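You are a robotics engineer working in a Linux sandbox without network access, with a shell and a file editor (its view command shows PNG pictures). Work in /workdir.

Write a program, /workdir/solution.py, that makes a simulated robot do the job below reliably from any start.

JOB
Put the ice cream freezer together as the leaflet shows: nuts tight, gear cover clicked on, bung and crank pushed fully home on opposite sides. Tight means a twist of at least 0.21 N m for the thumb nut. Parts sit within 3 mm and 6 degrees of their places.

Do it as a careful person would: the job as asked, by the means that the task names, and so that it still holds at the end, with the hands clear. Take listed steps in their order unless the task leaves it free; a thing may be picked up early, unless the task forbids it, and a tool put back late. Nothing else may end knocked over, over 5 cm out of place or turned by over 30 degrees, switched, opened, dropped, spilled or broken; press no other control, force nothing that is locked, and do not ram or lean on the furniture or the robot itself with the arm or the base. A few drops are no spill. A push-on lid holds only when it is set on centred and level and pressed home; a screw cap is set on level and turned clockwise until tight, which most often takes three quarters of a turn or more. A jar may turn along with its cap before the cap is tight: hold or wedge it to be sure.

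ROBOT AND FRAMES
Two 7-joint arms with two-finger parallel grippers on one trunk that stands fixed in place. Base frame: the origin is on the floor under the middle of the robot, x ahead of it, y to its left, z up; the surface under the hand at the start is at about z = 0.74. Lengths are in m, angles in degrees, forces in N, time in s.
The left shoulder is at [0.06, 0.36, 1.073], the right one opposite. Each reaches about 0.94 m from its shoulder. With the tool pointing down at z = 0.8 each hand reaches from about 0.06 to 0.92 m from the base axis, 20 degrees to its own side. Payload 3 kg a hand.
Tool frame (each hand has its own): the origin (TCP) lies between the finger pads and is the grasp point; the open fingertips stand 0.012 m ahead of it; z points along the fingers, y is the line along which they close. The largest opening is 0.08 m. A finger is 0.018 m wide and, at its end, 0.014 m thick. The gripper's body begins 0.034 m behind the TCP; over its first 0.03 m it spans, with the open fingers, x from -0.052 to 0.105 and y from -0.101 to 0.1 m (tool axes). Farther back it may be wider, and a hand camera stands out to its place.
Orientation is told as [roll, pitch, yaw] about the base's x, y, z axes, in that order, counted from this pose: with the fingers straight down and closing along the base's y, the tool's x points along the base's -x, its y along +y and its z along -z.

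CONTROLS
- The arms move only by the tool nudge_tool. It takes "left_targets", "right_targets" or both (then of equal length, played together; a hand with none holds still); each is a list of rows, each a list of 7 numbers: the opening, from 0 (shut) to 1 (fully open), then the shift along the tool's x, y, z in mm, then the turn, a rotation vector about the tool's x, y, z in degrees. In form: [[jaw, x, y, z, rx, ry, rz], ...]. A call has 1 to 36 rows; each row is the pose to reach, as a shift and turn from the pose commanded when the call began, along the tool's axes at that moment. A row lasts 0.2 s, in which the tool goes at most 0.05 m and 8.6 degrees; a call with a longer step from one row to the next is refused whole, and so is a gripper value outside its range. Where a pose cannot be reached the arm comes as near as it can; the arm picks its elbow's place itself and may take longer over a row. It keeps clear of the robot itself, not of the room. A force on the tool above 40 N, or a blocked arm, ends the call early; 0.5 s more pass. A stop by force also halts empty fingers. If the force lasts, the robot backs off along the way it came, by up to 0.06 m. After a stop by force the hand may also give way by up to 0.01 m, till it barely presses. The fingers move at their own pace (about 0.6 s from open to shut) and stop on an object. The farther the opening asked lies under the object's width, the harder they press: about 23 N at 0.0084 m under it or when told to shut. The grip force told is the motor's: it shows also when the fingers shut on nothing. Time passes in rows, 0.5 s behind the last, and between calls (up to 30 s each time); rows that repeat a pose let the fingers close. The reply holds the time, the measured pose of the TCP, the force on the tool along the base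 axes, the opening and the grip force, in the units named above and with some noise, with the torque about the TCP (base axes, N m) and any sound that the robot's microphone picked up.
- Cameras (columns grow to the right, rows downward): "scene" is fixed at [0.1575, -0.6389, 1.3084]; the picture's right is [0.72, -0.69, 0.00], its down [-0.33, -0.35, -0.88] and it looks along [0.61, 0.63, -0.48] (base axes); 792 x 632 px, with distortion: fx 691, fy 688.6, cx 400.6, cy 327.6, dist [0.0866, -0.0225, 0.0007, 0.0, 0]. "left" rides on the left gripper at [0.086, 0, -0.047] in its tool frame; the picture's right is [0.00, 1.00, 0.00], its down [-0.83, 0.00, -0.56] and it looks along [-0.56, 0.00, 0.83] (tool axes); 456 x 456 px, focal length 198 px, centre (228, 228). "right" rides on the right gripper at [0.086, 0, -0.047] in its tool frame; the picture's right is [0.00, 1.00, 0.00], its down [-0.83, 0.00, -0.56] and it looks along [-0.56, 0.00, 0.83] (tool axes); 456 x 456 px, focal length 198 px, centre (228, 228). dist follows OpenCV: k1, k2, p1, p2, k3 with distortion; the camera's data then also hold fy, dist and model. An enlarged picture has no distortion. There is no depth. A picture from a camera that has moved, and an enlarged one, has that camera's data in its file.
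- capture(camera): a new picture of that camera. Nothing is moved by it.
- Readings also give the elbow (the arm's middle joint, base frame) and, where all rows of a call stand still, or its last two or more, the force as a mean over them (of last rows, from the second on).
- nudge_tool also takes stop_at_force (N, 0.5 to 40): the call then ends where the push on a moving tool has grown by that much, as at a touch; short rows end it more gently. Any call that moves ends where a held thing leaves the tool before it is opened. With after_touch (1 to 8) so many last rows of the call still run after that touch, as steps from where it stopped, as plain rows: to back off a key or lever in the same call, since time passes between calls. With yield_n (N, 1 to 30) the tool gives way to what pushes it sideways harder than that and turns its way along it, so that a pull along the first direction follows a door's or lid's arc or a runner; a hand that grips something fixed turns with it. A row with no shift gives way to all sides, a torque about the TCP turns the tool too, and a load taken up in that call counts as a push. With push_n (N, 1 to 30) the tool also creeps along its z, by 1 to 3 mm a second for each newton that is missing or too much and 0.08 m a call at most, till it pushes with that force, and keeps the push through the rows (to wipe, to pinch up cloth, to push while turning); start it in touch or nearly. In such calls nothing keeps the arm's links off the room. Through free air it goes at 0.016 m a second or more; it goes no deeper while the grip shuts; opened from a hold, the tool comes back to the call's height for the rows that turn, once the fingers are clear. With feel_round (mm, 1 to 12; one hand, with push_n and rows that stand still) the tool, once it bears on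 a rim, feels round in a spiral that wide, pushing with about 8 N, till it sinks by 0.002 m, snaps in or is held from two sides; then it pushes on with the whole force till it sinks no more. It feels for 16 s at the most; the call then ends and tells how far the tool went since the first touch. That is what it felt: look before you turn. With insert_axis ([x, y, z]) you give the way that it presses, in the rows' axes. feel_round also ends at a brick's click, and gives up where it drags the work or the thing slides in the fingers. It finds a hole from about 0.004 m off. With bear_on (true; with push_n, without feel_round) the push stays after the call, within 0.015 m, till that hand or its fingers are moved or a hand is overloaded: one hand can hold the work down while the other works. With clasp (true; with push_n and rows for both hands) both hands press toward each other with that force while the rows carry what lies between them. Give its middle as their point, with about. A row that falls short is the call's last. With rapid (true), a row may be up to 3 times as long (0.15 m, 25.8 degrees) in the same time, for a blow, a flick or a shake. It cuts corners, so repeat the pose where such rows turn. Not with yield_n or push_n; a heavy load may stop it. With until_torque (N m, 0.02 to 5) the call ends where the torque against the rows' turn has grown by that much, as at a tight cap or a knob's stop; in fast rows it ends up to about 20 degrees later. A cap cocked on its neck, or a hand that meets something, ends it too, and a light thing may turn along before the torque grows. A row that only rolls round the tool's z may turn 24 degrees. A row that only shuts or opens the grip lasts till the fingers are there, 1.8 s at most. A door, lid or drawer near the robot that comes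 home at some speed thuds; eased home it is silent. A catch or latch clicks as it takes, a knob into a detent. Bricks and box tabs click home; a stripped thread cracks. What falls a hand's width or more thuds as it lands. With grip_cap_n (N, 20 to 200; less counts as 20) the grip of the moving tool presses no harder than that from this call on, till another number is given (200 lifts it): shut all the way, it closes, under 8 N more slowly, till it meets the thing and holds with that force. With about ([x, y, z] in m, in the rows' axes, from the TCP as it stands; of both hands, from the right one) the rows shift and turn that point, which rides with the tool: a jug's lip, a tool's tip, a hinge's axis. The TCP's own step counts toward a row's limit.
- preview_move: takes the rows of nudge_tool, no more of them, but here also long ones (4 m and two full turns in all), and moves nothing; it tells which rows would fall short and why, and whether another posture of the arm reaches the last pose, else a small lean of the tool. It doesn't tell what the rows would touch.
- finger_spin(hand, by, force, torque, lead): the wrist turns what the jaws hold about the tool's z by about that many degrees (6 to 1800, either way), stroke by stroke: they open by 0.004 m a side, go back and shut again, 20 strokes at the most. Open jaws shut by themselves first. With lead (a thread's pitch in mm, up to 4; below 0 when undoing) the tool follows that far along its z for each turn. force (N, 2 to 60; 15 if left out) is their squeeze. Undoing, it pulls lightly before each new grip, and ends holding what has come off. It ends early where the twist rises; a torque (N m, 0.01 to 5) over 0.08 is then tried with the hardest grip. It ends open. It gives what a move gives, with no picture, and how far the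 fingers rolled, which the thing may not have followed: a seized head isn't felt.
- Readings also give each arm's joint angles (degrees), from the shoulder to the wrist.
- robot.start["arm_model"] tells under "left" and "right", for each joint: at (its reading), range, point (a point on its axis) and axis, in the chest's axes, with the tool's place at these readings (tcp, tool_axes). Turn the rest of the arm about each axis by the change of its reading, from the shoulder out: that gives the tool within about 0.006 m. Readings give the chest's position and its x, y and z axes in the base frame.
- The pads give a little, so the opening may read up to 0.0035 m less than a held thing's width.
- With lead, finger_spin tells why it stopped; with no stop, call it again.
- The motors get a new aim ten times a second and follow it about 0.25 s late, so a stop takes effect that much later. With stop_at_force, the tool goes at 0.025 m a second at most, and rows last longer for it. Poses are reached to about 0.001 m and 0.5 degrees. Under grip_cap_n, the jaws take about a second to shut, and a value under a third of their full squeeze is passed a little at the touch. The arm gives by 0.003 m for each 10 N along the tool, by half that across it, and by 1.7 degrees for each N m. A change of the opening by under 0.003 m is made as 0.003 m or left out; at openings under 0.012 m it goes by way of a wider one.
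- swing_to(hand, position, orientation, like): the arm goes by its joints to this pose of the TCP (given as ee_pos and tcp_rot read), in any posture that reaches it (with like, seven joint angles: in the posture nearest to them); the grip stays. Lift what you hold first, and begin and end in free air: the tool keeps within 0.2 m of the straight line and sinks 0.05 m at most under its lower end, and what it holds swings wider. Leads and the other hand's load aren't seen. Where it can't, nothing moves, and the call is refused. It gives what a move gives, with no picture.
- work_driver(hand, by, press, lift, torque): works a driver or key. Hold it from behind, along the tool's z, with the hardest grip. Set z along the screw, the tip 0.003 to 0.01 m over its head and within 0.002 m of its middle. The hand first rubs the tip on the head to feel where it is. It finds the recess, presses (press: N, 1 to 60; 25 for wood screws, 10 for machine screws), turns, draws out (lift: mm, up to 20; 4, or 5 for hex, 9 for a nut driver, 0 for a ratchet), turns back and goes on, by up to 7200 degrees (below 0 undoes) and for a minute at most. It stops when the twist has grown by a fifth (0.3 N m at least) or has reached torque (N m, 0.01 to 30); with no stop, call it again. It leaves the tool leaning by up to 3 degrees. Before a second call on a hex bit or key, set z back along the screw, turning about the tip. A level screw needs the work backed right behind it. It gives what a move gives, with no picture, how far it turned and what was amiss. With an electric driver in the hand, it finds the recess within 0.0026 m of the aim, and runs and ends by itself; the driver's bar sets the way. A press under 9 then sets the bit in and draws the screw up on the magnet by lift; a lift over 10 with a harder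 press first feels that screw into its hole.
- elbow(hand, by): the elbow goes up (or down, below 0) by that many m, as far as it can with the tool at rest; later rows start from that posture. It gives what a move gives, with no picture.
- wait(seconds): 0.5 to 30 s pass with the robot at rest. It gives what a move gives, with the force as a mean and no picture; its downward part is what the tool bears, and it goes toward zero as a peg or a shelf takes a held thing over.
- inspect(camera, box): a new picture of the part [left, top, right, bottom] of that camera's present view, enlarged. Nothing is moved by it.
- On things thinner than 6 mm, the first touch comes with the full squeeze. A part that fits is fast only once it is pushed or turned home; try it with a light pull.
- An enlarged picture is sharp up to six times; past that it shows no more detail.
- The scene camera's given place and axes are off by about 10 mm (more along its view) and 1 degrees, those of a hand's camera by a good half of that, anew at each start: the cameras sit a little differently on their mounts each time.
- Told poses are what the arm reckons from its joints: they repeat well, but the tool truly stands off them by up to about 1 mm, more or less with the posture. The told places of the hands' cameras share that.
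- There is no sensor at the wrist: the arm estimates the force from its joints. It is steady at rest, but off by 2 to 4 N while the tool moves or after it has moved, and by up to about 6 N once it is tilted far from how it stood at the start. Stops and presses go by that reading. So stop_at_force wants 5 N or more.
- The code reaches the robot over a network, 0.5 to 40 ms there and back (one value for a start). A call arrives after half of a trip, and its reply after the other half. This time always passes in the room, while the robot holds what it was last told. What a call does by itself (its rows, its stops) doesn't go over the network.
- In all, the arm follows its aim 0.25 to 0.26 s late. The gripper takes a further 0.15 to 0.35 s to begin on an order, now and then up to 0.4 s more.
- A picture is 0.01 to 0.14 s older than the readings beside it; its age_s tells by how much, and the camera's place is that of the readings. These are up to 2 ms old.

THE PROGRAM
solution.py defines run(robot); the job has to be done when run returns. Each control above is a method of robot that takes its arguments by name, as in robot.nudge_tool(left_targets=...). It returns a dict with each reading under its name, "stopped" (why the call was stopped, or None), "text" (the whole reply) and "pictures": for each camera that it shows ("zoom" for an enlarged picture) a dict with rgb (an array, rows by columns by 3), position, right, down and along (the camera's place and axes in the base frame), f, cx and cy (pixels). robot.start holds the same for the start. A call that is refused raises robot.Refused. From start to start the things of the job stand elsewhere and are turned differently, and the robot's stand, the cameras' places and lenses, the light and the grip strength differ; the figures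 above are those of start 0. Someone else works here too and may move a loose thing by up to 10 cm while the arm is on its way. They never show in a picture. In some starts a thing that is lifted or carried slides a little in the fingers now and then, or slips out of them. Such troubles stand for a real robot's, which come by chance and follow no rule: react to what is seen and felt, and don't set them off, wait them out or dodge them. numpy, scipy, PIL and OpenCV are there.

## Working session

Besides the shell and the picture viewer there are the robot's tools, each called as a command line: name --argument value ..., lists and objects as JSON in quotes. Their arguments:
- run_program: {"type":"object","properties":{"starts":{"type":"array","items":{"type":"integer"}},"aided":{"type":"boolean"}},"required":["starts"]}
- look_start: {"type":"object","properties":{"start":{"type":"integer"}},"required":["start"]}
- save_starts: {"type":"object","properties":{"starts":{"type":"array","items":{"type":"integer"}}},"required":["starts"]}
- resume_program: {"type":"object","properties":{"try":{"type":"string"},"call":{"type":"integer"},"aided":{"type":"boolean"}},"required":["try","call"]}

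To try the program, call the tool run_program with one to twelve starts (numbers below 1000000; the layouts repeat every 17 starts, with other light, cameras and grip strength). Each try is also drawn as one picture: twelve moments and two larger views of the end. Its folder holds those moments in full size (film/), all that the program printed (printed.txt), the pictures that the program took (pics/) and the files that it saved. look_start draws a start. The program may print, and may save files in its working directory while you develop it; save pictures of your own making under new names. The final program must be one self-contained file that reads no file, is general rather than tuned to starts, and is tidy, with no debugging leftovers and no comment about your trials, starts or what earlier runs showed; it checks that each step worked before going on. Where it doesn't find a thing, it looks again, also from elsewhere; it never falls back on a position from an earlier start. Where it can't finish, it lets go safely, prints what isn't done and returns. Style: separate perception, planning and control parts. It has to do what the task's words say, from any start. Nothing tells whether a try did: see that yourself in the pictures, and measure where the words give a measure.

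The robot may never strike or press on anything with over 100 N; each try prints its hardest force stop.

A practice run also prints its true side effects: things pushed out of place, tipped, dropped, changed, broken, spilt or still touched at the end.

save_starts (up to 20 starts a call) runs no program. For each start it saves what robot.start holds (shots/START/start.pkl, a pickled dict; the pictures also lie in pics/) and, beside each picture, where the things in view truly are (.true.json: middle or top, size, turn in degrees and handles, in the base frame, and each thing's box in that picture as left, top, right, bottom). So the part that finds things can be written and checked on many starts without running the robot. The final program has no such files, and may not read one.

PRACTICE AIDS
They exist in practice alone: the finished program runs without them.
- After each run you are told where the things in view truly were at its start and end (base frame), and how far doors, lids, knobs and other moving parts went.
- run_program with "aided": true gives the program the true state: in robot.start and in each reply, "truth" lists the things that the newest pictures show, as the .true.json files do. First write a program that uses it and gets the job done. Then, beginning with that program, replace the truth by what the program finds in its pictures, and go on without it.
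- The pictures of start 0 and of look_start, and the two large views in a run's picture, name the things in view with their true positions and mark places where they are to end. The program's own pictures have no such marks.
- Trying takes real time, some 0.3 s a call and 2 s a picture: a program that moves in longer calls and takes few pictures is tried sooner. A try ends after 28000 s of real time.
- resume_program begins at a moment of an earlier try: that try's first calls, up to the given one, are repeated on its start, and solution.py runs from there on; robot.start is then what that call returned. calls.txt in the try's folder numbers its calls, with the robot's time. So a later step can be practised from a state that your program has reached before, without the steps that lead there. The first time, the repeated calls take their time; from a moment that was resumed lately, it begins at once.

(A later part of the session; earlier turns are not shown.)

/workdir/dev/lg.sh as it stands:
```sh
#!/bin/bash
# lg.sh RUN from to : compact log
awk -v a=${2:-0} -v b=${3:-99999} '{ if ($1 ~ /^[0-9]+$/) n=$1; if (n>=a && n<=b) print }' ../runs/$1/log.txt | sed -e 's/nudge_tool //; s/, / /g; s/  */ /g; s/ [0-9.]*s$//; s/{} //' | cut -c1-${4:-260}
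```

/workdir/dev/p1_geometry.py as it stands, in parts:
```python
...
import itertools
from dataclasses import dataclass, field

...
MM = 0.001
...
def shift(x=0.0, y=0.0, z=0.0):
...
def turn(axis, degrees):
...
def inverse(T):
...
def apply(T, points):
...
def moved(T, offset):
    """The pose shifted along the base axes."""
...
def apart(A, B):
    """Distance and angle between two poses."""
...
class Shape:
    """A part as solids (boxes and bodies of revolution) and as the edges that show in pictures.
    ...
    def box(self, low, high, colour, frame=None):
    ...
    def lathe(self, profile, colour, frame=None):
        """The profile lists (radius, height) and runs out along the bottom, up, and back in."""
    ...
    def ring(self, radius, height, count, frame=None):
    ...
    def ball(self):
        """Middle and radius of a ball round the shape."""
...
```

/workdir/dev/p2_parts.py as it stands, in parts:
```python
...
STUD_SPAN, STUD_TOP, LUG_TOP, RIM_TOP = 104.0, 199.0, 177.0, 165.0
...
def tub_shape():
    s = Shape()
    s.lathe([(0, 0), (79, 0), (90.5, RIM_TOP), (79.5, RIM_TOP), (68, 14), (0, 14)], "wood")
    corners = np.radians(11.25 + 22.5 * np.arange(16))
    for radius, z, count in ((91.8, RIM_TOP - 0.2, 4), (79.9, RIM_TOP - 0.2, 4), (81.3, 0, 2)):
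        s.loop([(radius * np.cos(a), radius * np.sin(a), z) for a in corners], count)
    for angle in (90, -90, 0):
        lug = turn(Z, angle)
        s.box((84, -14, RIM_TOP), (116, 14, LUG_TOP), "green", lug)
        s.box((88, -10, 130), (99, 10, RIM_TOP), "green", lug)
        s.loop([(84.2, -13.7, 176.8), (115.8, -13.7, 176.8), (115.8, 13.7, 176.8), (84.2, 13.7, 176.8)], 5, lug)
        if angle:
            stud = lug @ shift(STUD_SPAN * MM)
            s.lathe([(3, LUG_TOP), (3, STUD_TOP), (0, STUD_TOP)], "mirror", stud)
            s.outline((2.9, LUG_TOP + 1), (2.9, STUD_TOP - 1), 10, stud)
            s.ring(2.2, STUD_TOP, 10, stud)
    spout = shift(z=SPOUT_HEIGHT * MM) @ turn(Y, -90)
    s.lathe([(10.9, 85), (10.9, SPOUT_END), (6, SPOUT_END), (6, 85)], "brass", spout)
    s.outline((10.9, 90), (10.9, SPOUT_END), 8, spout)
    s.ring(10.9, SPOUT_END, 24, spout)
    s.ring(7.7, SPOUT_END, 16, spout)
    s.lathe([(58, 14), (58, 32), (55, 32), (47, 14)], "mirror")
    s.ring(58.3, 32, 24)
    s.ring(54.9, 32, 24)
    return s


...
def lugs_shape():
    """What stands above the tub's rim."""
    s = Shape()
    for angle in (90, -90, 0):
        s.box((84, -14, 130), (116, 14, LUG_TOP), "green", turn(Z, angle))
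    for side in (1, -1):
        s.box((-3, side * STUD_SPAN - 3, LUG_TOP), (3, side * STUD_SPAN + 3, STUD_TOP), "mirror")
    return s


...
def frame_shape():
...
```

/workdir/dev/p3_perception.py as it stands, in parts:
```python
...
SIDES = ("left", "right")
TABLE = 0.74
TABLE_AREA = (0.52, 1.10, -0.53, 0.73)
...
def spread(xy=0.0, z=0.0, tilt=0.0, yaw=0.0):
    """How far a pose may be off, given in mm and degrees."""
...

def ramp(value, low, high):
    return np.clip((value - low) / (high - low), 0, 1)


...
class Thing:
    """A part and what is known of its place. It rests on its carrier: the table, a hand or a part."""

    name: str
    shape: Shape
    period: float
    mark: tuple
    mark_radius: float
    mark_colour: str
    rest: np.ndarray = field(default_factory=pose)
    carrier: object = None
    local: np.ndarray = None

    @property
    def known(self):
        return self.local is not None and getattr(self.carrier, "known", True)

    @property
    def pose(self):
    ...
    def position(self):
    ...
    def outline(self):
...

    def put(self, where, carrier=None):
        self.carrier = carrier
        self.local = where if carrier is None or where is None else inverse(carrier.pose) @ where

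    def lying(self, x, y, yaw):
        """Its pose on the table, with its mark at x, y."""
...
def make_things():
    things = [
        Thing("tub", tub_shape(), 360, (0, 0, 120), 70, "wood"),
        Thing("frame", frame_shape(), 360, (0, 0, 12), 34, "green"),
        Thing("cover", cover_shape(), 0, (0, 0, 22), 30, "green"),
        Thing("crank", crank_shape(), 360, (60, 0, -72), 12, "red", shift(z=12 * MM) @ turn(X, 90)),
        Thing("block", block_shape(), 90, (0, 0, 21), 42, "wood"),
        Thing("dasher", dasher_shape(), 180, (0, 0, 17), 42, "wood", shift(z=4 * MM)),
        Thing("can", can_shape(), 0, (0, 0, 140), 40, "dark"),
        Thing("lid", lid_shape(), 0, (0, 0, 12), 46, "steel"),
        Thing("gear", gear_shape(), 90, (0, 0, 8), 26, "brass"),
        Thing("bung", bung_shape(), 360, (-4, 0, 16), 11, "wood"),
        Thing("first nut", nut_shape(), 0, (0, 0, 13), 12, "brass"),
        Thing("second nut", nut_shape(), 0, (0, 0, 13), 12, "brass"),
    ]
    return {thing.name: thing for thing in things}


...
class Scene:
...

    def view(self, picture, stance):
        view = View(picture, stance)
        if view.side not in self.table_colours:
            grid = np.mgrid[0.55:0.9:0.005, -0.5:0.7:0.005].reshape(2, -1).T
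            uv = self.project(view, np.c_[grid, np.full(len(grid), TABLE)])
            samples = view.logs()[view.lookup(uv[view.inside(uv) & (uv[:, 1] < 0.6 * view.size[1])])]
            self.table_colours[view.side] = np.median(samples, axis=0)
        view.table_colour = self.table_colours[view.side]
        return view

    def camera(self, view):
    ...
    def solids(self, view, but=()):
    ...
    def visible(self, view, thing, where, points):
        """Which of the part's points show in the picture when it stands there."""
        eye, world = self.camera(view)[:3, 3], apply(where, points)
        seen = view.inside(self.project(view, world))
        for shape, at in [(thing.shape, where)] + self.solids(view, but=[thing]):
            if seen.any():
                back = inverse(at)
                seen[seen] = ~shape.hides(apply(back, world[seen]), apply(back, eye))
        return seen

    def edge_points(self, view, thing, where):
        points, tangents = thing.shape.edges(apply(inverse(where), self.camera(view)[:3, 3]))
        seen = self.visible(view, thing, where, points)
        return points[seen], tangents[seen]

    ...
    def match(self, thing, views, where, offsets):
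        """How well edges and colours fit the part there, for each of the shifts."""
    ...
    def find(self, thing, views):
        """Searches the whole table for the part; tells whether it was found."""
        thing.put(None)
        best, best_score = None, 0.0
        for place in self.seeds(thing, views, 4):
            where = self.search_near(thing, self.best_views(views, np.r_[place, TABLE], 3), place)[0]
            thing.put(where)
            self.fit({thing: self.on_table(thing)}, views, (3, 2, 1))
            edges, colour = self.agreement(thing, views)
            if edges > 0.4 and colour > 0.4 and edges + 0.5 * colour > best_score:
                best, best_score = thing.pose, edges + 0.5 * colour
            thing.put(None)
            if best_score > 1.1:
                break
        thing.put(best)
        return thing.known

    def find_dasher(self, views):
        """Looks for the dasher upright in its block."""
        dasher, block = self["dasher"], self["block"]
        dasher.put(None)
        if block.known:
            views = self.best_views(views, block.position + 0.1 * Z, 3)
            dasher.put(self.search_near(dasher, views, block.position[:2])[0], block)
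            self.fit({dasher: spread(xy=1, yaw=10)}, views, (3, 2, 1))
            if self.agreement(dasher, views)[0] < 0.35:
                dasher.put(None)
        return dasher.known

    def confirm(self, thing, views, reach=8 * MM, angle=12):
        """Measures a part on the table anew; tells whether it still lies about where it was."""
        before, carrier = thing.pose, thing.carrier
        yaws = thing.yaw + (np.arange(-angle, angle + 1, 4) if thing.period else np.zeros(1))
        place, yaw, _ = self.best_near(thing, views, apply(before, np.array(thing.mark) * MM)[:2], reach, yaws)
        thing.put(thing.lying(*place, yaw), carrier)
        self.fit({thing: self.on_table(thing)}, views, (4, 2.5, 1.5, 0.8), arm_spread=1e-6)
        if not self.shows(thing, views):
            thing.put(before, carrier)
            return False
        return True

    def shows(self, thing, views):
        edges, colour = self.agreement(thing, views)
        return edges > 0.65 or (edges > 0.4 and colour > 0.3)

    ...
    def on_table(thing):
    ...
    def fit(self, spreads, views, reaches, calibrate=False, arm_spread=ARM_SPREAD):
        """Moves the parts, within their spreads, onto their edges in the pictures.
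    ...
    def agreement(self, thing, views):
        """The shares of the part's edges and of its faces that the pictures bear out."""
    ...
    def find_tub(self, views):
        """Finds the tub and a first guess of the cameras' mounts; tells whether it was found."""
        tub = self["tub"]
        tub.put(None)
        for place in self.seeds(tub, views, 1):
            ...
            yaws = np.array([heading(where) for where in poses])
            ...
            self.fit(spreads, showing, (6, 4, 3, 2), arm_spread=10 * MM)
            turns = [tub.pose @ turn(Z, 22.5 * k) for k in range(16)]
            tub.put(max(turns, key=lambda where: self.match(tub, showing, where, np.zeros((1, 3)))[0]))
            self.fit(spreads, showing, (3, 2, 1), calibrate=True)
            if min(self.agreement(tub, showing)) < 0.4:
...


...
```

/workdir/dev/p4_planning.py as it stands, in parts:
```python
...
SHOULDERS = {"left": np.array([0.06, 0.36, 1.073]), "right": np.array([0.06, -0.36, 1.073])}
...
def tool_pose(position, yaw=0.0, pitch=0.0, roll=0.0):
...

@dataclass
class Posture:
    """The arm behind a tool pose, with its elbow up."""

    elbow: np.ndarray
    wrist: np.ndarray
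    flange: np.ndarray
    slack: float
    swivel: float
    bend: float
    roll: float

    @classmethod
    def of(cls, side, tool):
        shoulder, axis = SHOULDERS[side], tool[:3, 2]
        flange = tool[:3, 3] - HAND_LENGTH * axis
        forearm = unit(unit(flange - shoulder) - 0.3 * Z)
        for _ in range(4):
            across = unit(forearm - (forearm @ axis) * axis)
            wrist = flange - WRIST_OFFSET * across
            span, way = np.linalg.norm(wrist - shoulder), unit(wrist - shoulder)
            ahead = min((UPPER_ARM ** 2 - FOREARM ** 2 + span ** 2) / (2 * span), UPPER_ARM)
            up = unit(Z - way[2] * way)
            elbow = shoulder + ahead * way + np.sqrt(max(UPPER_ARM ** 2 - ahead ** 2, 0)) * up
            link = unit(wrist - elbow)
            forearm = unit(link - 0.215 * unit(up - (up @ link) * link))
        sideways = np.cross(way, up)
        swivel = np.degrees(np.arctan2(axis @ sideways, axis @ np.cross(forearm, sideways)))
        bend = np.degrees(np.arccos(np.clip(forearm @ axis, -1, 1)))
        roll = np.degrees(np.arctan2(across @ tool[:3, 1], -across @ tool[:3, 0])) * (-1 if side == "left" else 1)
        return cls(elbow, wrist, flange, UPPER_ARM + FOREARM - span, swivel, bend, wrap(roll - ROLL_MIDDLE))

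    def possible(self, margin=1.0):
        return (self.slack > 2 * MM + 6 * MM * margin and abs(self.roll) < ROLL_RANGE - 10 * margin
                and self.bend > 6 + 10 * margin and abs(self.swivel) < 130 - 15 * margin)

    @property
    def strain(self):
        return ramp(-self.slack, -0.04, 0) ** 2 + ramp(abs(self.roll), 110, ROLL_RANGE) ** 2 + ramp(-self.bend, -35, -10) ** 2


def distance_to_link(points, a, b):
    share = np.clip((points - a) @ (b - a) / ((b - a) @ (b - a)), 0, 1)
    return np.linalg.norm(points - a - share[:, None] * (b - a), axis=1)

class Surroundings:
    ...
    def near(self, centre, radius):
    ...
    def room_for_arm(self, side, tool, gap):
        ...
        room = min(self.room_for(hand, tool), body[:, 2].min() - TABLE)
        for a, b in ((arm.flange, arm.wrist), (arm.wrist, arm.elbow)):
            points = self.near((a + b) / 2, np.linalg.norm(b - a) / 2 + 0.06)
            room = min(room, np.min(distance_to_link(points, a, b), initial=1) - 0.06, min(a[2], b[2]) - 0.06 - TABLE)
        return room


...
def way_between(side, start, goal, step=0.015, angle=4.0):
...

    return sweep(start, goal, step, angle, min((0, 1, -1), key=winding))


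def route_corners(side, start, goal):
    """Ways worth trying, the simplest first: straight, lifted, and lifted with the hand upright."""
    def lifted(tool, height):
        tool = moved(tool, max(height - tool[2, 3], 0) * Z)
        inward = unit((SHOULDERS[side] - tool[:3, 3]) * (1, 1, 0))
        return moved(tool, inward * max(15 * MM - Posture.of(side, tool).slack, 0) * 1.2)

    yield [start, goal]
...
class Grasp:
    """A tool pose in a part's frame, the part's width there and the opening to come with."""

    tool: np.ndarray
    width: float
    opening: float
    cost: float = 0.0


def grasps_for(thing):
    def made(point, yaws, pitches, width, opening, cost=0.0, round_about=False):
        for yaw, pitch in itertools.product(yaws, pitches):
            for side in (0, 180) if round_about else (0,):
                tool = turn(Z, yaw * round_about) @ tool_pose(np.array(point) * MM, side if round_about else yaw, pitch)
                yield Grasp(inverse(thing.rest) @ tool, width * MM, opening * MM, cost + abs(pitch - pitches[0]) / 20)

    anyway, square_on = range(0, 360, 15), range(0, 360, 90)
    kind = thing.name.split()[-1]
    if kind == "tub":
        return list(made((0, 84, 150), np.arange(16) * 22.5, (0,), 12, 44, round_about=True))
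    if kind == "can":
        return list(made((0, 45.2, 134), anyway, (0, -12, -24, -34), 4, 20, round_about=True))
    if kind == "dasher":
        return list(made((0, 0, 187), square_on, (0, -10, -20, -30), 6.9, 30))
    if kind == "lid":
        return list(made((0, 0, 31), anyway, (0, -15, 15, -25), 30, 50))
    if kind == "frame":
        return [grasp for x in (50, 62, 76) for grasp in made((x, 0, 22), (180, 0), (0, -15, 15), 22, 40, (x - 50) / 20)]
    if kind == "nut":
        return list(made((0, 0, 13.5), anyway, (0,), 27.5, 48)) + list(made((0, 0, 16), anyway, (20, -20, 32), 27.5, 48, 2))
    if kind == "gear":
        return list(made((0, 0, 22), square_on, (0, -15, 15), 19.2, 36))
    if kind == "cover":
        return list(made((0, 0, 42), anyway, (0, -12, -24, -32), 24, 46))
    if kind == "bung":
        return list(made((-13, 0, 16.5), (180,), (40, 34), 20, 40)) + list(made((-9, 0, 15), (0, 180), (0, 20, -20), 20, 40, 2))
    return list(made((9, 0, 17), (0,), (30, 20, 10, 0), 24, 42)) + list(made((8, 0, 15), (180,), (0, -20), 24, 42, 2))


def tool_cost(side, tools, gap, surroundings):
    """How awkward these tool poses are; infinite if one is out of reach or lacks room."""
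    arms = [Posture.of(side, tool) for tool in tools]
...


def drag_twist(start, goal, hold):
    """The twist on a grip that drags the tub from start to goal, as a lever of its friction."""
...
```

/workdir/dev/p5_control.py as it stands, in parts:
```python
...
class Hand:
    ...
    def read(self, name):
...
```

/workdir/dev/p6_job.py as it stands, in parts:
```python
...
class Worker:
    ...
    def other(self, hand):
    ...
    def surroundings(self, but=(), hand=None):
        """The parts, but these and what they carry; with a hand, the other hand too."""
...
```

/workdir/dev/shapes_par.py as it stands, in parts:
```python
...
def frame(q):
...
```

View /tmp/a.png

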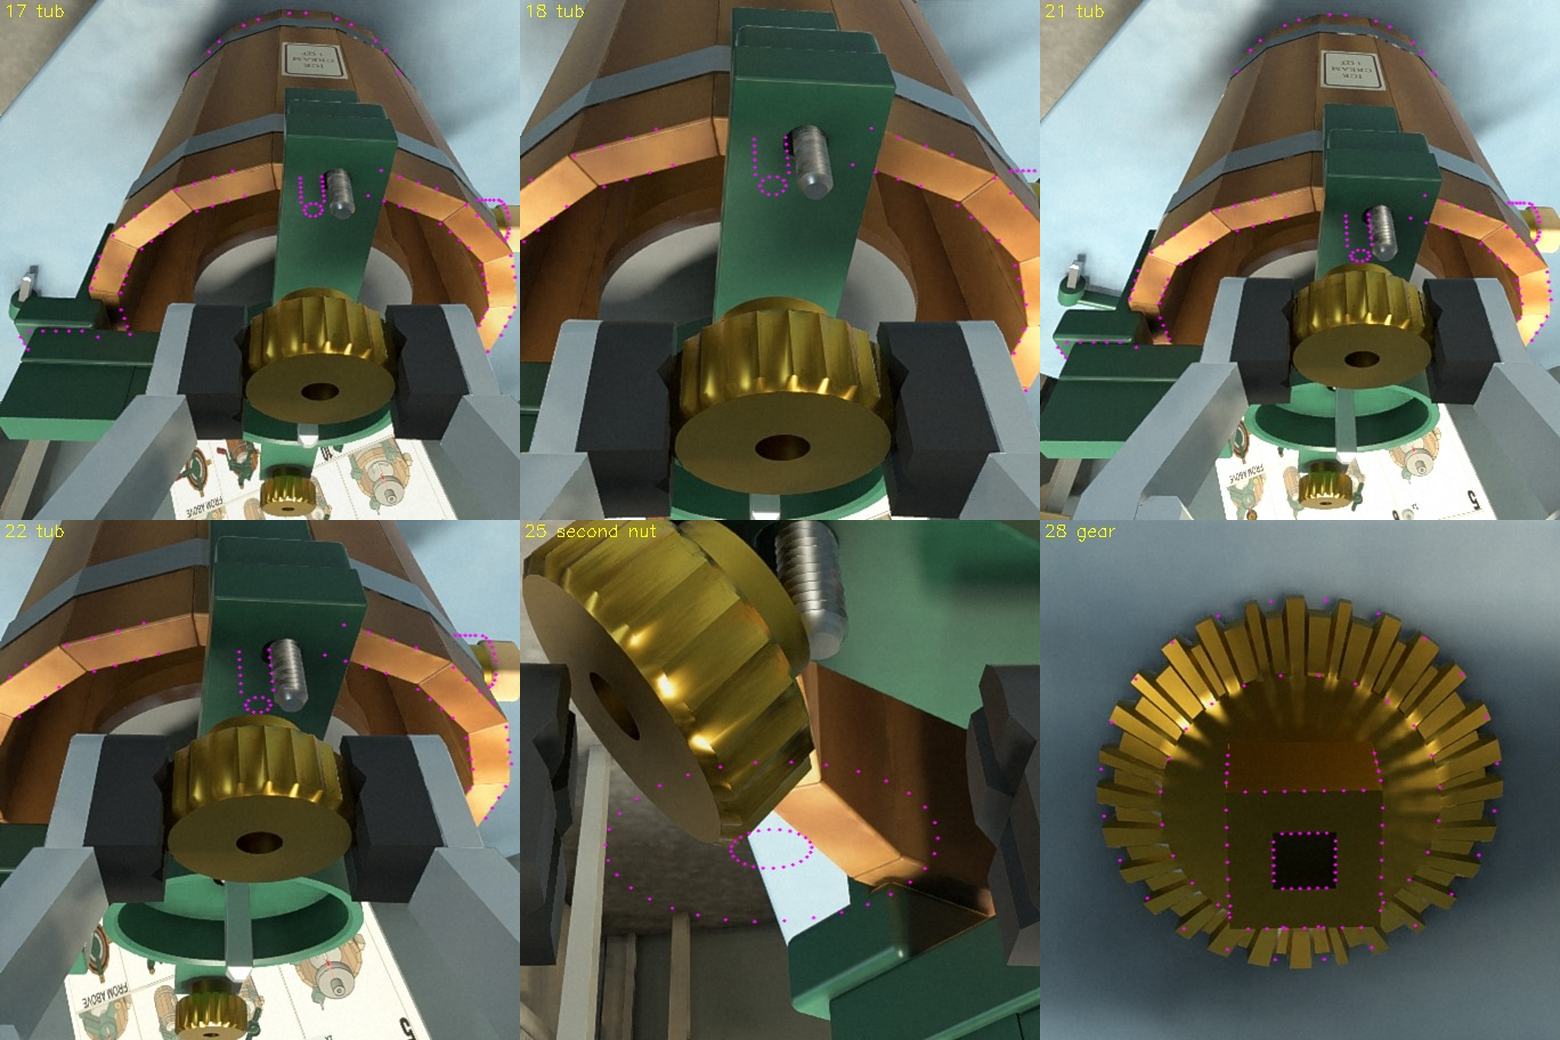

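```bash
cd /workdir/dev; grep -h 'agree tub' ../runs/02[0-3]*/log.txt | awk '{print $4,$5}' | tr '\n' ' '; echo; grep -h -o 'heard.*' ../runs/*/log.txt | sed 's/ *[0-9.]*s$//; s/(.OTHER.*//' | sort | uniq -c; ./lg.sh 021_start1 62 100 230 | grep -v '^#  agree'
```

```text
[0.77 0.87] [0.82 0.89] [0.86 0.86] [0.85 0.93] [0.92 0.93] [0.39 0.64] [0.34 0.81] [0.86 0.81] [0.7 0.89] [0.79 0.9 [0.67 0.88] [0.87 0.91] [0.91 0.92] [0.87 0.8 [0.82 0.74] [0.9 0.7] [0.91 0.8 [0.92 0.84] 
      1 heard: thud | stopped in row 8 (left hand): the held thing left the tool; the commanded pose is now the measured one
      1 heard: thud, thud
62 left 2 [0.5 0.0 0.5 -15.0 0.0 0.0 0.0] -> [0.6301 0.118 0.9057] [1.8 0.0 -110.9] F [0.7 -0.5 -3.2] M [0.1 0.15 -0.01] gap 0.0437
63 left 5 [0.5 0.0 2.7 -85.0 0.0 0.0 0.0] -> [0.6302 0.1181 0.9909] [2.0 0.0 -110.9] F [0.9 0.9 -1.8] M [-0.16 0.18 -0.01] gap 0.0437
# agree tub [0.82 0.89] [711.7 93.6 740. ] rot [ -0. -0. -65.] v11
65 left 21 [0.5 76.1 -64.5 65.6 38.5 9.8 -156.9] -> [0.5995 0.2115 0.9228] [0.5 27.5 50.1] F [0.5 1.9 0.0] M [-0.16 0.09 0.09] gap 0.04
66 left 9 [0.5 -55.4 19.8 79.9 20.5 6.4 -33.6] -> [0.5923 0.2343 0.8265] [-0.3 34.0 88.9] F [-0.5 0.3 0.0] M [-0.07 0.04 0.05] gap 0.04
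# agree bung [0.93 0.95] [591.3 220.5 740. ] rot [ -0. 0. -91.2] v12
68 left 2 [0.5 -18.9 0.9 29.5 -0.4 0.0 0.1] -> [0.5913 0.2332 0.7912] [-0.1 34.0 88.9] F [2.5 1.8 1.3] M [-0.12 0.34 -0.05] gap 0.04
69 left 2 [0.5 -15.2 -0.2 22.0 -0.2 0.0 0.1] {'stop_at_force': 10} -> [0.5908 0.2333 0.7649] [-0.1 34.0 88.9] F [1.7 0.4 0.6] M [-0.05 0.27 0.04] gap 0.04
70 left 1 [0.5 -4.9 -0.7 6.9 -0.2 0.0 0.1] {'stop_at_force': 10} -> [0.5914 0.2338 0.7569] [-0.1 34.0 88.5] F [1.0 1.1 2.5] M [-0.01 0.18 -0.02] gap 0.04
71 left 2 [0.0 0.0 0.0 0.0 0.0 0.0 0.0] -> [0.5915 0.2338 0.7569] [-0.1 34.0 88.5] F [1.3 1.0 2.4] M [-0.03 0.19 -0.03] gap 0.02
72 left 3 [0.0 5.6 -0.0 -8.3 0.0 0.0 0.0] -> [0.5918 0.2332 0.7661] [-0.1 34.0 88.4] F [1.4 1.7 -1.0] M [-0.33 0.28 -0.13] gap 0.02
73 left 3 [0.0 14.0 -0.0 -20.7 0.0 0.0 0.0] -> [0.592 0.2338 0.7915] [-0.1 34.0 88.5] F [1.4 0.6 -1.5] M [-0.16 0.16 -0.15] gap 0.02
# agree bung [0.93 0.95] held [ 0.9 0.8 21.1] rot [179.6 -38.8 1.1] v13
75 left 4 [0.0 28.6 -53.1 -52.2 15.9 4.8 -22.2] -> [0.6457 0.2381 0.8507] [0.8 38.6 116.1] F [-1.0 -1.4 -1.6] M [0.04 -0.08 0.09] gap 0.02
76 right 22 [0.8 -527.6 313.8 134.9 3.5 -3.7 -89.8] -> [0.7529 0.0015 0.9397] [0.4 -0.2 115.1] F [-0.5 -0.3 -0.5] M [0.09 -0.09 0.03] gap 0.0599
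# agree tub [0.86 0.86] [711.3 93.4 740.8] rot [ -0.1 -0.1 -65. ] v14
78 right 3 [0.8 1.1 -1.5 43.8 0.3 0.3 0.1] {'stop_at_force': 10} -> [0.7553 0.0015 0.8952] [-0.2 0.1 115.1] F [-1.0 -0.2 0.5] M [-0.05 -0.14 -0.02] gap 0.0599
79 right 4 [0.8 -6.1 0.9 -0.7 -0.3 -0.0 0.1] {'stop_at_force': 6} -> [0.7512 0.0069 0.8962] [-0.2 0.2 115.1] F [0.3 -0.6 0.4] M [0.08 0.0 -0.02] gap 0.0599
## [79] checkpoint held
80 left 1 [0.0 0.1 0.4 -0.8 0.1 0.4 0.2] -> [0.6448 0.2375 0.8509] [0.7 39.0 116.4] F [1.0 -0.1 -0.8] M [-0.08 0.13 -0.08] gap 0.02
# agree tub [0.85 0.93] [711.5 93.6 740.3] rot [ 0.2 -0. -65. ] v15
# agree bung [0.97 0.98] held [ 0.2 0.4 21.3] rot [-179.3 -37.5 0.9] v17
## [82] [711.5 93.6 740.3] rot [ 0.2 -0. -65. ] [ 0.2 0.4 21.3] rot [-179.3 -37.5 0.9]
83 left 3 [0.0 10.3 0.4 7.0 -0.5 -1.5 -0.1] -> [0.6498 0.2269 0.8522] [1.2 37.3 116.4] F [0.5 0.2 -1.4] M [-0.18 0.07 -0.02] gap 0.02
# agree tub [0.92 0.93] [710.7 92.9 740.6] rot [ -0. -0.1 -65.2] v19
# agree bung [0.96 0.95] held [ 0.7 0.6 21.4] rot [-179.3 -36.8 1.1] v21
## [85] [710.7 92.9 740.6] rot [ -0. -0.1 -65.2] [ 0.7 0.6 21.4] rot [-179.3 -36.8 1.1]
86 left 18 [0.0 21.1 0.4 16.3 -0.3 -0.5 -0.2] {'stop_at_force': 14} -> [0.6606 0.2068 0.8509] [1.2 36.7 116.3] F [-1.8 8.6 -3.7] M [0.05 0.23 -0.06] gap 0.02 ('OTHER' [0.7527 0.004 0.8964] [3.8 -5.0 -1.0])
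## [86] in [-0.9 1.5 -1.2] rot [ 0.4 0.2 -0.1]
## [86] TRUTH wooden freezer tub [0.716 0.087 0.84] -66.0 0 [0.74 0.939]
## [86] TRUTH wooden bung [0.666 0.195 0.845] -64.0 3 [0.834 0.856]
87 left 2 [0.5 0.0 0.0 0.0 0.0 0.0 0.0] -> [0.6615 0.2023 0.8519] [1.7 37.3 116.6] F [0.0 0.1 -1.6] M [-0.12 0.0 0.07] gap 0.04 ('OTHER' [0.7527 0.0041 0.8964] [3.9 -4.6 -1.1])
88 left 2 [0.5 -11.9 -0.2 -9.1 0.0 0.0 0.0] -> [0.6552 0.2165 0.8519] [1.7 37.3 116.6] F [-0.6 -1.9 -1.7] M [-0.05 -0.09 0.12] gap 0.04 ('OTHER' [0.7526 0.0042 0.8964] [4.0 -3.9 -1.3])
89 left 1 [0.5 -11.9 -0.2 -9.1 0.0 0.0 0.0] -> [0.6482 0.2289 0.8519] [1.7 37.3 116.5] F [1.3 -0.3 -1.1] M [-0.08 0.14 0.13] gap 0.04 ('OTHER' [0.7526 0.0042 0.8965] [3.4 -4.5 -1.1])
90 left 2 [0.0 0.0 0.0 0.0 0.0 0.0 0.0] -> [0.6483 0.2292 0.8517] [1.8 36.8 116.7] F [0.7 -0.5 -2.1] M [-0.1 0.11 0.12] gap 0.0 ('OTHER' [0.7525 0.0043 0.8965] [3.5 -4.3 -1.0])
91 left 1 [0.0 -1.6 -1.1 2.9 0.0 0.0 0.0] -> [0.6497 0.2298 0.8497] [1.8 36.8 116.7] F [0.1 -0.2 -0.2] M [-0.06 0.07 0.08] gap 0.0 ('OTHER' [0.7525 0.0043 0.8965] [3.7 -4.2 -1.4])
92 left 35 [0.0 33.9 1.2 27.0 0.0 0.0 0.0] {'stop_at_force': 30} -> [0.6637 0.2075 0.8466] [1.5 36.1 117.0] F [0.3 3.0 -0.4] M [-0.36 0.18 -0.13] gap 0.0 stopped in row 35 (left hand): the force on the tool changed by as much as w
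93 left 4 [0.0 -27.1 3.1 -21.9 -0.5 0.7 0.3] -> [0.6459 0.2372 0.8488] [1.9 36.8 116.7] F [2.1 0.2 -1.3] M [-0.27 0.25 -0.1] gap 0.0
94 left 2 [0.5 12.0 0.5 -16.0 0.0 0.0 0.0] -> [0.6458 0.238 0.8687] [1.9 36.8 116.7] F [2.2 0.3 -2.4] M [-0.19 0.16 -0.2] gap 0.04
95 right 1 [0.8 6.0 -0.0 0.1 0.0 0.0 0.0] -> [0.7605 -0.0122 0.8971] [0.2 0.6 114.5] F [-0.9 -0.5 -1.0] M [-0.1 -0.19 -0.06] gap 0.0599
96 right 4 [0.8 0.6 0.2 -60.0 0.0 0.0 0.0] -> [0.7611 -0.013 0.9568] [0.2 0.7 114.5] F [-1.3 -1.3 -0.5] M [0.15 -0.11 -0.03] gap 0.0599
# agree tub [0.39 0.64] [699.9 86.3 740. ] rot [ -0. 0. -73.] v23
# agree bung [0.31 0. ] [666.2 192.6 835.4] rot [ -0.3 0.1 -64.7] v25
## [98] home [1. 1.3 0. ] rot [-0.2 0.2 0.5]
## [98] TRUTH wooden freezer tub [0.722 0.074 0.84] -66.0 0 [0.74 0.939]
## [98] TRUTH wooden bung [0.675 0.176 0.845] -66.0 1 [0.835 0.855]
## [98] checkpoint bung
99 right 22 [0.8 303.7 512.9 -157.7 -4.3 3.2 89.4] -> [0.4199 -0.4997 1.1203] [-0.1 5.2 24.9] F [0.7 -1.1 0.5] M [0.2 0.04 -0.04] gap 0.0599
100 left 26 [0.5 193.6 -54.7 -6.9 -60.7 -9.8 149.1] -> [0.7636 0.1264 0.9893] [0.7 7.5 -44.6] F [0.7 1.0 -1.1] M [-0.12 0.14 0.09] gap 0.044
```

```bash
cd /workdir/dev; mkdir -p old; cp p*.py harness.py old/; python3 - <<'EOF'
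def sub(path, pairs):
    s=open(path).read()
    for a,b in pairs:
        assert s.count(a)==1,(path,a,s.count(a))
        s=s.replace(a,b)
    open(path,'w').write(s)
sub('p2_parts.py',[
('''        if angle:
            stud = lug @ shift(STUD_SPAN * MM)
            s.lathe([(3, LUG_TOP), (3, STUD_TOP), (0, STUD_TOP)], "mirror", stud)
            s.outline((2.9, LUG_TOP + 1), (2.9, STUD_TOP - 1), 10, stud)
            s.ring(2.2, STUD_TOP, 10, stud)
''',''),
('''    for side in (1, -1):
        s.box((-3, side * STUD_SPAN - 3, LUG_TOP), (3, side * STUD_SPAN + 3, STUD_TOP), "mirror")
    return s
''','''    return s


def stud_shape():
    s = Shape()
    s.lathe([(3, LUG_TOP), (3, STUD_TOP - 1), (2.2, STUD_TOP), (0, STUD_TOP)], "mirror")
    s.outline((2.9, LUG_TOP + 1), (2.9, STUD_TOP - 1), 20)
    s.ring(2.2, STUD_TOP, 16)
    return s
'''),
('"""What stands above the tub\'s rim."""','"""The lugs on the tub\'s rim."""'),
])
sub('p3_perception.py',[
('''    period: float
    mark: tuple
    mark_radius: float
    mark_colour: str
    rest: np.ndarray = field(default_factory=pose)
''','''    period: float = 0
    mark: tuple = (0, 0, 0)
    mark_radius: float = 0
    mark_colour: str = ""
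    rest: np.ndarray = field(default_factory=pose)
    landmark: bool = False
'''),
('''    """A part and what is known of its place. It rests on its carrier: the table, a hand or a part."""
''','''    """A part and what is known of its place. It rests on its carrier: the table, a hand or a part.

    It looks the same after a turn by its period (0: any turn). Its mark is a patch of plain colour
    to search for. The edges of a landmark help to place its carrier.
    """
'''),
('Thing("frame", frame_shape(), 360, (0, 0, 12), 34, "green"),','Thing("frame", frame_shape(), 360, (0, 0, 12), 34, "green", landmark=True),'),
('''    return {thing.name: thing for thing in things}
''','''    for name, side in (("first stud", 1), ("second stud", -1)):
        things.append(Thing(name, stud_shape(), landmark=True, carrier=things[0], local=shift(y=side * STUD_SPAN * MM)))
    return {thing.name: thing for thing in things}
'''),
('''    def view(self, picture, stance):
''','''    def pieces(self, thing):
        """The part and what it carries, each with its pose in the part's frame."""
        carried = {other: other.local for other in self.things.values() if other.carrier is thing}
        return {thing: np.eye(4), **carried}

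    def view(self, picture, stance):
'''),
('''        for shape, at in [(thing.shape, where)] + self.solids(view, but=[thing]):
            if seen.any():''','''        pieces = self.pieces(thing)
        for shape, at in [(piece.shape, where @ local) for piece, local in pieces.items()] + self.solids(view, pieces):
            if seen.any():'''),
('''        points, tangents = thing.shape.edges(apply(inverse(where), self.camera(view)[:3, 3]))
        seen = self.visible(view, thing, where, points)
''','''        eye, found = self.camera(view)[:3, 3], []
        for piece, local in self.pieces(thing).items():
            if piece is thing or piece.landmark:
                points, tangents = piece.shape.edges(apply(inverse(where @ local), eye))
                found.append((apply(local, points), tangents @ local[:3, :3].T))
        points, tangents = map(np.vstack, zip(*found))
        seen = self.visible(view, thing, where, points)
'''),
('''            thing.put(where)
            self.fit({thing: self.on_table(thing)}, views, (3, 2, 1))
            edges, colour''','''            thing.put(where)
            self.fit({thing: self.on_table(thing)}, views, (3, 2, 1))
            if thing.name == "tub":
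                self.count_staves(views)
                self.fit({thing: self.on_table(thing)}, views, (3, 2, 1))
            edges, colour'''),
('''            turns = [tub.pose @ turn(Z, 22.5 * k) for k in range(16)]
            tub.put(max(turns, key=lambda where: self.match(tub, showing, where, np.zeros((1, 3)))[0]))
''','''            self.count_staves(showing)
'''),
('''    def find_dasher(self, views):''','''    def count_staves(self, views):
        """Turns the tub by whole staves till its lugs and its spout fit best."""
        tub = self["tub"]
        turns = [tub.pose @ turn(Z, 22.5 * k) for k in range(16)]
        tub.put(max(turns, key=lambda where: self.match(tub, views, where, np.zeros((1, 3)))[0]))

    def find_dasher(self, views):'''),
('''    def shows(self, thing, views):''','''    def track(self, thing, views, freedom, turns, offsets):
        """Measures a part near its pose; tells whether it shows there.

        Where it fits poorly, it is also tried at the best of these other poses and shifts.
        """
        def refit(where):
            thing.put(where, thing.carrier)
            self.fit({thing: freedom}, views, (3, 2, 1, 0.6), arm_spread=1e-6)
            return self.agreement(thing, views)[0], thing.pose

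        before = thing.pose
        results = [refit(before)]
        if results[0][0] < 0.85:
            scores = np.array([self.match(thing, views, where, offsets) for where in turns])
            i, k = np.unravel_index(scores.argmax(), scores.shape)
            edges, where = refit(moved(turns[i], offsets[k]))
            results.append((edges - 0.05, where))
        thing.put(max(results, key=lambda result: result[0])[1], thing.carrier)
        if not self.shows(thing, views):
            thing.put(before, thing.carrier)
            return False
        return True

    def track_tub(self, views):
        tub = self["tub"]
        tub.put(tub.lying(*tub.position[:2], tub.yaw))
        turns = [tub.pose @ turn(Z, angle) for angle in (-6, -3, 0, 3, 6)]
        return self.track(tub, views, spread(xy=3, z=1, tilt=0.3, yaw=2), turns, lattice(X, Y, 24 * MM))

    def track_load(self, thing, views):
        """Measures how a part sits between the fingers, where it may have slid or swung."""
        tool = thing.carrier.pose
        turns = [tool @ turn(Y, angle) @ thing.local for angle in range(-30, 31, 6)]
        freedom = spread(xy=(1.5, 0.5), z=1.0, tilt=(1.0, 3.0), yaw=2.0)
        return self.track(thing, views, freedom, turns, lattice(tool[:3, 0], tool[:3, 2], 12 * MM))

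    def track_fitted(self, thing, views, way=None):
        """Measures a part on the tub: across its seat and, if its way in is given, along that."""
        freedom = spread(xy=1.5, z=0.3, yaw=4 if thing.period else 0)
        turns = [thing.pose @ turn(Z, angle) for angle in (range(-42, 45, 6) if 0 < thing.period < 360 else [0])]
        if way is None:
            return self.track(thing, views, freedom, turns, lattice(X, Y, 6 * MM))
        freedom[:3] += 2 * MM * abs(way)
        return self.track(thing, views, freedom, turns, np.outer(np.arange(-30, 3) * MM, way))

    def shows(self, thing, views):'''),
('''def ramp(value''','''def lattice(one_way, other_way, reach):
    """Shifts along two directions, 2 mm apart."""
    ticks = np.arange(-reach, reach + MM, 2 * MM)
    return np.array([a * one_way + b * other_way for a in ticks for b in ticks])


def ramp(value'''),
('''    def put(self, where, carrier=None):
        self.carrier = carrier
        self.local = where if carrier is None or where is None else inverse(carrier.pose) @ where
''','''    @property
    def kind(self):
        return self.name.split()[-1]

    def put(self, where, carrier=None):
        self.carrier = carrier
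        self.local = where if carrier is None else inverse(carrier.pose) @ where
'''),
])
sub('p4_planning.py',[
('''        for a, b in ((arm.flange, arm.wrist), (arm.wrist, arm.elbow)):
            points = self.near((a + b) / 2, np.linalg.norm(b - a) / 2 + 0.06)
            room = min(room, np.min(distance_to_link(points, a, b), initial=1) - 0.06, min(a[2], b[2]) - 0.06 - TABLE)
''','''        for a, b, radius in ((arm.flange, arm.wrist, 0.06), (arm.wrist, arm.elbow, 0.095)):
            points = self.near((a + b) / 2, np.linalg.norm(b - a) / 2 + radius)
            room = min(room, np.min(distance_to_link(points, a, b), initial=min(a[2], b[2]) - TABLE) - radius)
'''),
('''    """A tool pose in a part's frame, the part's width there and the opening to come with."""
''','''    """A tool pose in a part's frame, the part's width there and the opening to come with.

    A makeshift grasp only serves to move the part on the table.
    """
'''),
('''    cost: float = 0.0
''','''    cost: float = 0.0
    makeshift: bool = False
'''),
])
s=open('p4_planning.py').read()
a=s.index('def grasps_for'); b=s.index('def tool_cost')
s=s[:a]+'''def grasps_for(thing):
    def made(point, yaws, pitches, width, opening, cost=0.0, makeshift=False):
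        return [Grasp(inverse(thing.rest) @ tool_pose(np.array(point) * MM, yaw, pitch), width * MM, opening * MM,
                      cost + abs(pitch - pitches[0]) / 20, makeshift) for yaw in yaws for pitch in pitches]

    def round_about(grasps, angles):
        return [replace(grasp, tool=turn(Z, angle) @ grasp.tool) for angle in angles for grasp in grasps]

    anyway, square_on, both_ways = range(0, 360, 15), range(0, 360, 90), (0, 180)
    if thing.kind == "tub":
        return (round_about(made((0, 84, 150), both_ways, (0,), 12, 44), np.arange(16) * 22.5)
                + round_about(made((104, 0, 179), both_ways, (0,), 28, 48, 1), (0, 90, -90)))
    if thing.kind == "can":
        return round_about(made((0, 45.2, 134), both_ways, (0, -12, -24, -34), 4, 20), anyway)
    if thing.kind == "dasher":
        return made((0, 0, 187), square_on, (0, -10, -20, -30), 6.9, 30)
    if thing.kind == "lid":
        return made((0, 0, 31), anyway, (0, -15, 15, -25), 30, 50)
    if thing.kind == "frame":
        return [grasp for x in (50, 62, 76) for grasp in made((x, 0, 22), both_ways, (0, -15, 15), 22, 40, (x - 50) / 20)]
    if thing.kind == "nut":
        return made((0, 0, 13.5), anyway, (0,), 27, 48) + made((0, 0, 16), anyway, (20, -20, 32), 27, 48, 2, True)
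    if thing.kind == "gear":
        return made((0, 0, 23), square_on, (0, -15, 15, -25, 25), 19.2, 36)
    if thing.kind == "cover":
        return made((0, 0, 42), anyway, (0, -12, -24, -32), 24, 46)
    if thing.kind == "bung":
        return made((-13, 0, 16.5), (180,), (40, 34), 20, 40) + made((-9, 0, 15), both_ways, (0, 20, -20, 35), 20, 40, 2, True)
    return made((9, 0, 17), (0,), (30, 20, 10, 0), 24, 42) + made((8, 0, 15), (180,), (0, -20), 24, 42, 2, True)


'''+s[b:]
s=s.replace('''def drag_twist(''','''@dataclass
class Choice:
    """A hand and a grasp that bring a part to a goal."""

    side: str
    grasp: Grasp
    goal: np.ndarray
    cost: float


class GraspPlanner:
    """Chooses among a part's grasps in given surroundings."""

    def __init__(self, grasps, surroundings, sides=SIDES):
        self.grasps, self.surroundings, self.sides, self.costs = grasps, surroundings, sides, {}

    def cost(self, side, tool, gap, approach):
        key = side, *np.round(tool[:3].ravel(), 3)
        if key not in self.costs:
            self.costs[key] = tool_cost(side, [tool, moved(tool, approach)], gap, self.surroundings)
        return self.costs[key]

    def choose(self, start, goals, approach=0.04 * Z):
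        """The best way to bring the part from the start to one of the goals; None if there is none."""
        best, least = None, np.inf
        for side, grasp in itertools.product(self.sides, self.grasps if goals else []):
            tool = start @ grasp.tool
            base = grasp.cost + 3 * abs(tool[1, 3] - SHOULDERS[side][1])
            if base < least and (base := base + self.cost(side, tool, grasp.opening, 0.04 * Z)) < least:
                for goal in goals:
                    total = base + apart(tool, goal @ grasp.tool)[1] / 300
                    if total < least and (total := total + self.cost(side, goal @ grasp.tool, grasp.width + 0.012, approach)) < least:
                        best, least = Choice(side, grasp, goal, total), total
        return best


def free_places(thing, taken):
    """Places for the part on the table, within easy reach and away from the taken points; the nearest first."""
    grid = np.mgrid[0.55:0.8:0.02, -0.46:0.64:0.02].reshape(2, -1).T
    size = np.linalg.norm((thing.outline - thing.spot)[:, :2], axis=1).max()
    room = cKDTree(taken[:, :2]).query(grid)[0] - size
    usable = (room > 0.015) & (grid[:, 0] - size > TABLE_AREA[0] + 0.02)
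    merit = np.linalg.norm(grid - thing.spot[:2], axis=1) - 3 * np.minimum(room, 0.05)
    return [grid[i] for i in np.argsort(merit) if usable[i]]


def drag_twist(''')
open('p4_planning.py','w').write(s)
sub('p1_geometry.py',[('from dataclasses import dataclass, field','from dataclasses import dataclass, field, replace')])
sub('p3_perception.py',[('''    @property
    def middle(self):
        return apply(self.pose, self.shape.ball()[0])
''','''    @property
    def spot(self):
        """Where its mark is."""
        return apply(self.pose, np.array(self.mark) * MM)
'''),('apply(before, np.array(thing.mark) * MM)[:2]','thing.spot[:2]')])
EOF
grep -n "\.middle" p*.py; grep -n "sound\|heard" ../runs/027_start1/log.txt | head -3 | cut -c1-300
```

```text
103:415 nudge_tool left 10 [0.4, 0.0, 0.0, -0.0, 0.0, 0.0, -180.0] {} -> [0.5948, 0.1278, 0.9529] [-0.4, -0.5, 79.4] F [1.5, 0.5, -0.8] M [0.0, 0.13, -0.04] gap 0.0363 0.0  heard: thud, thud  2.4s
```

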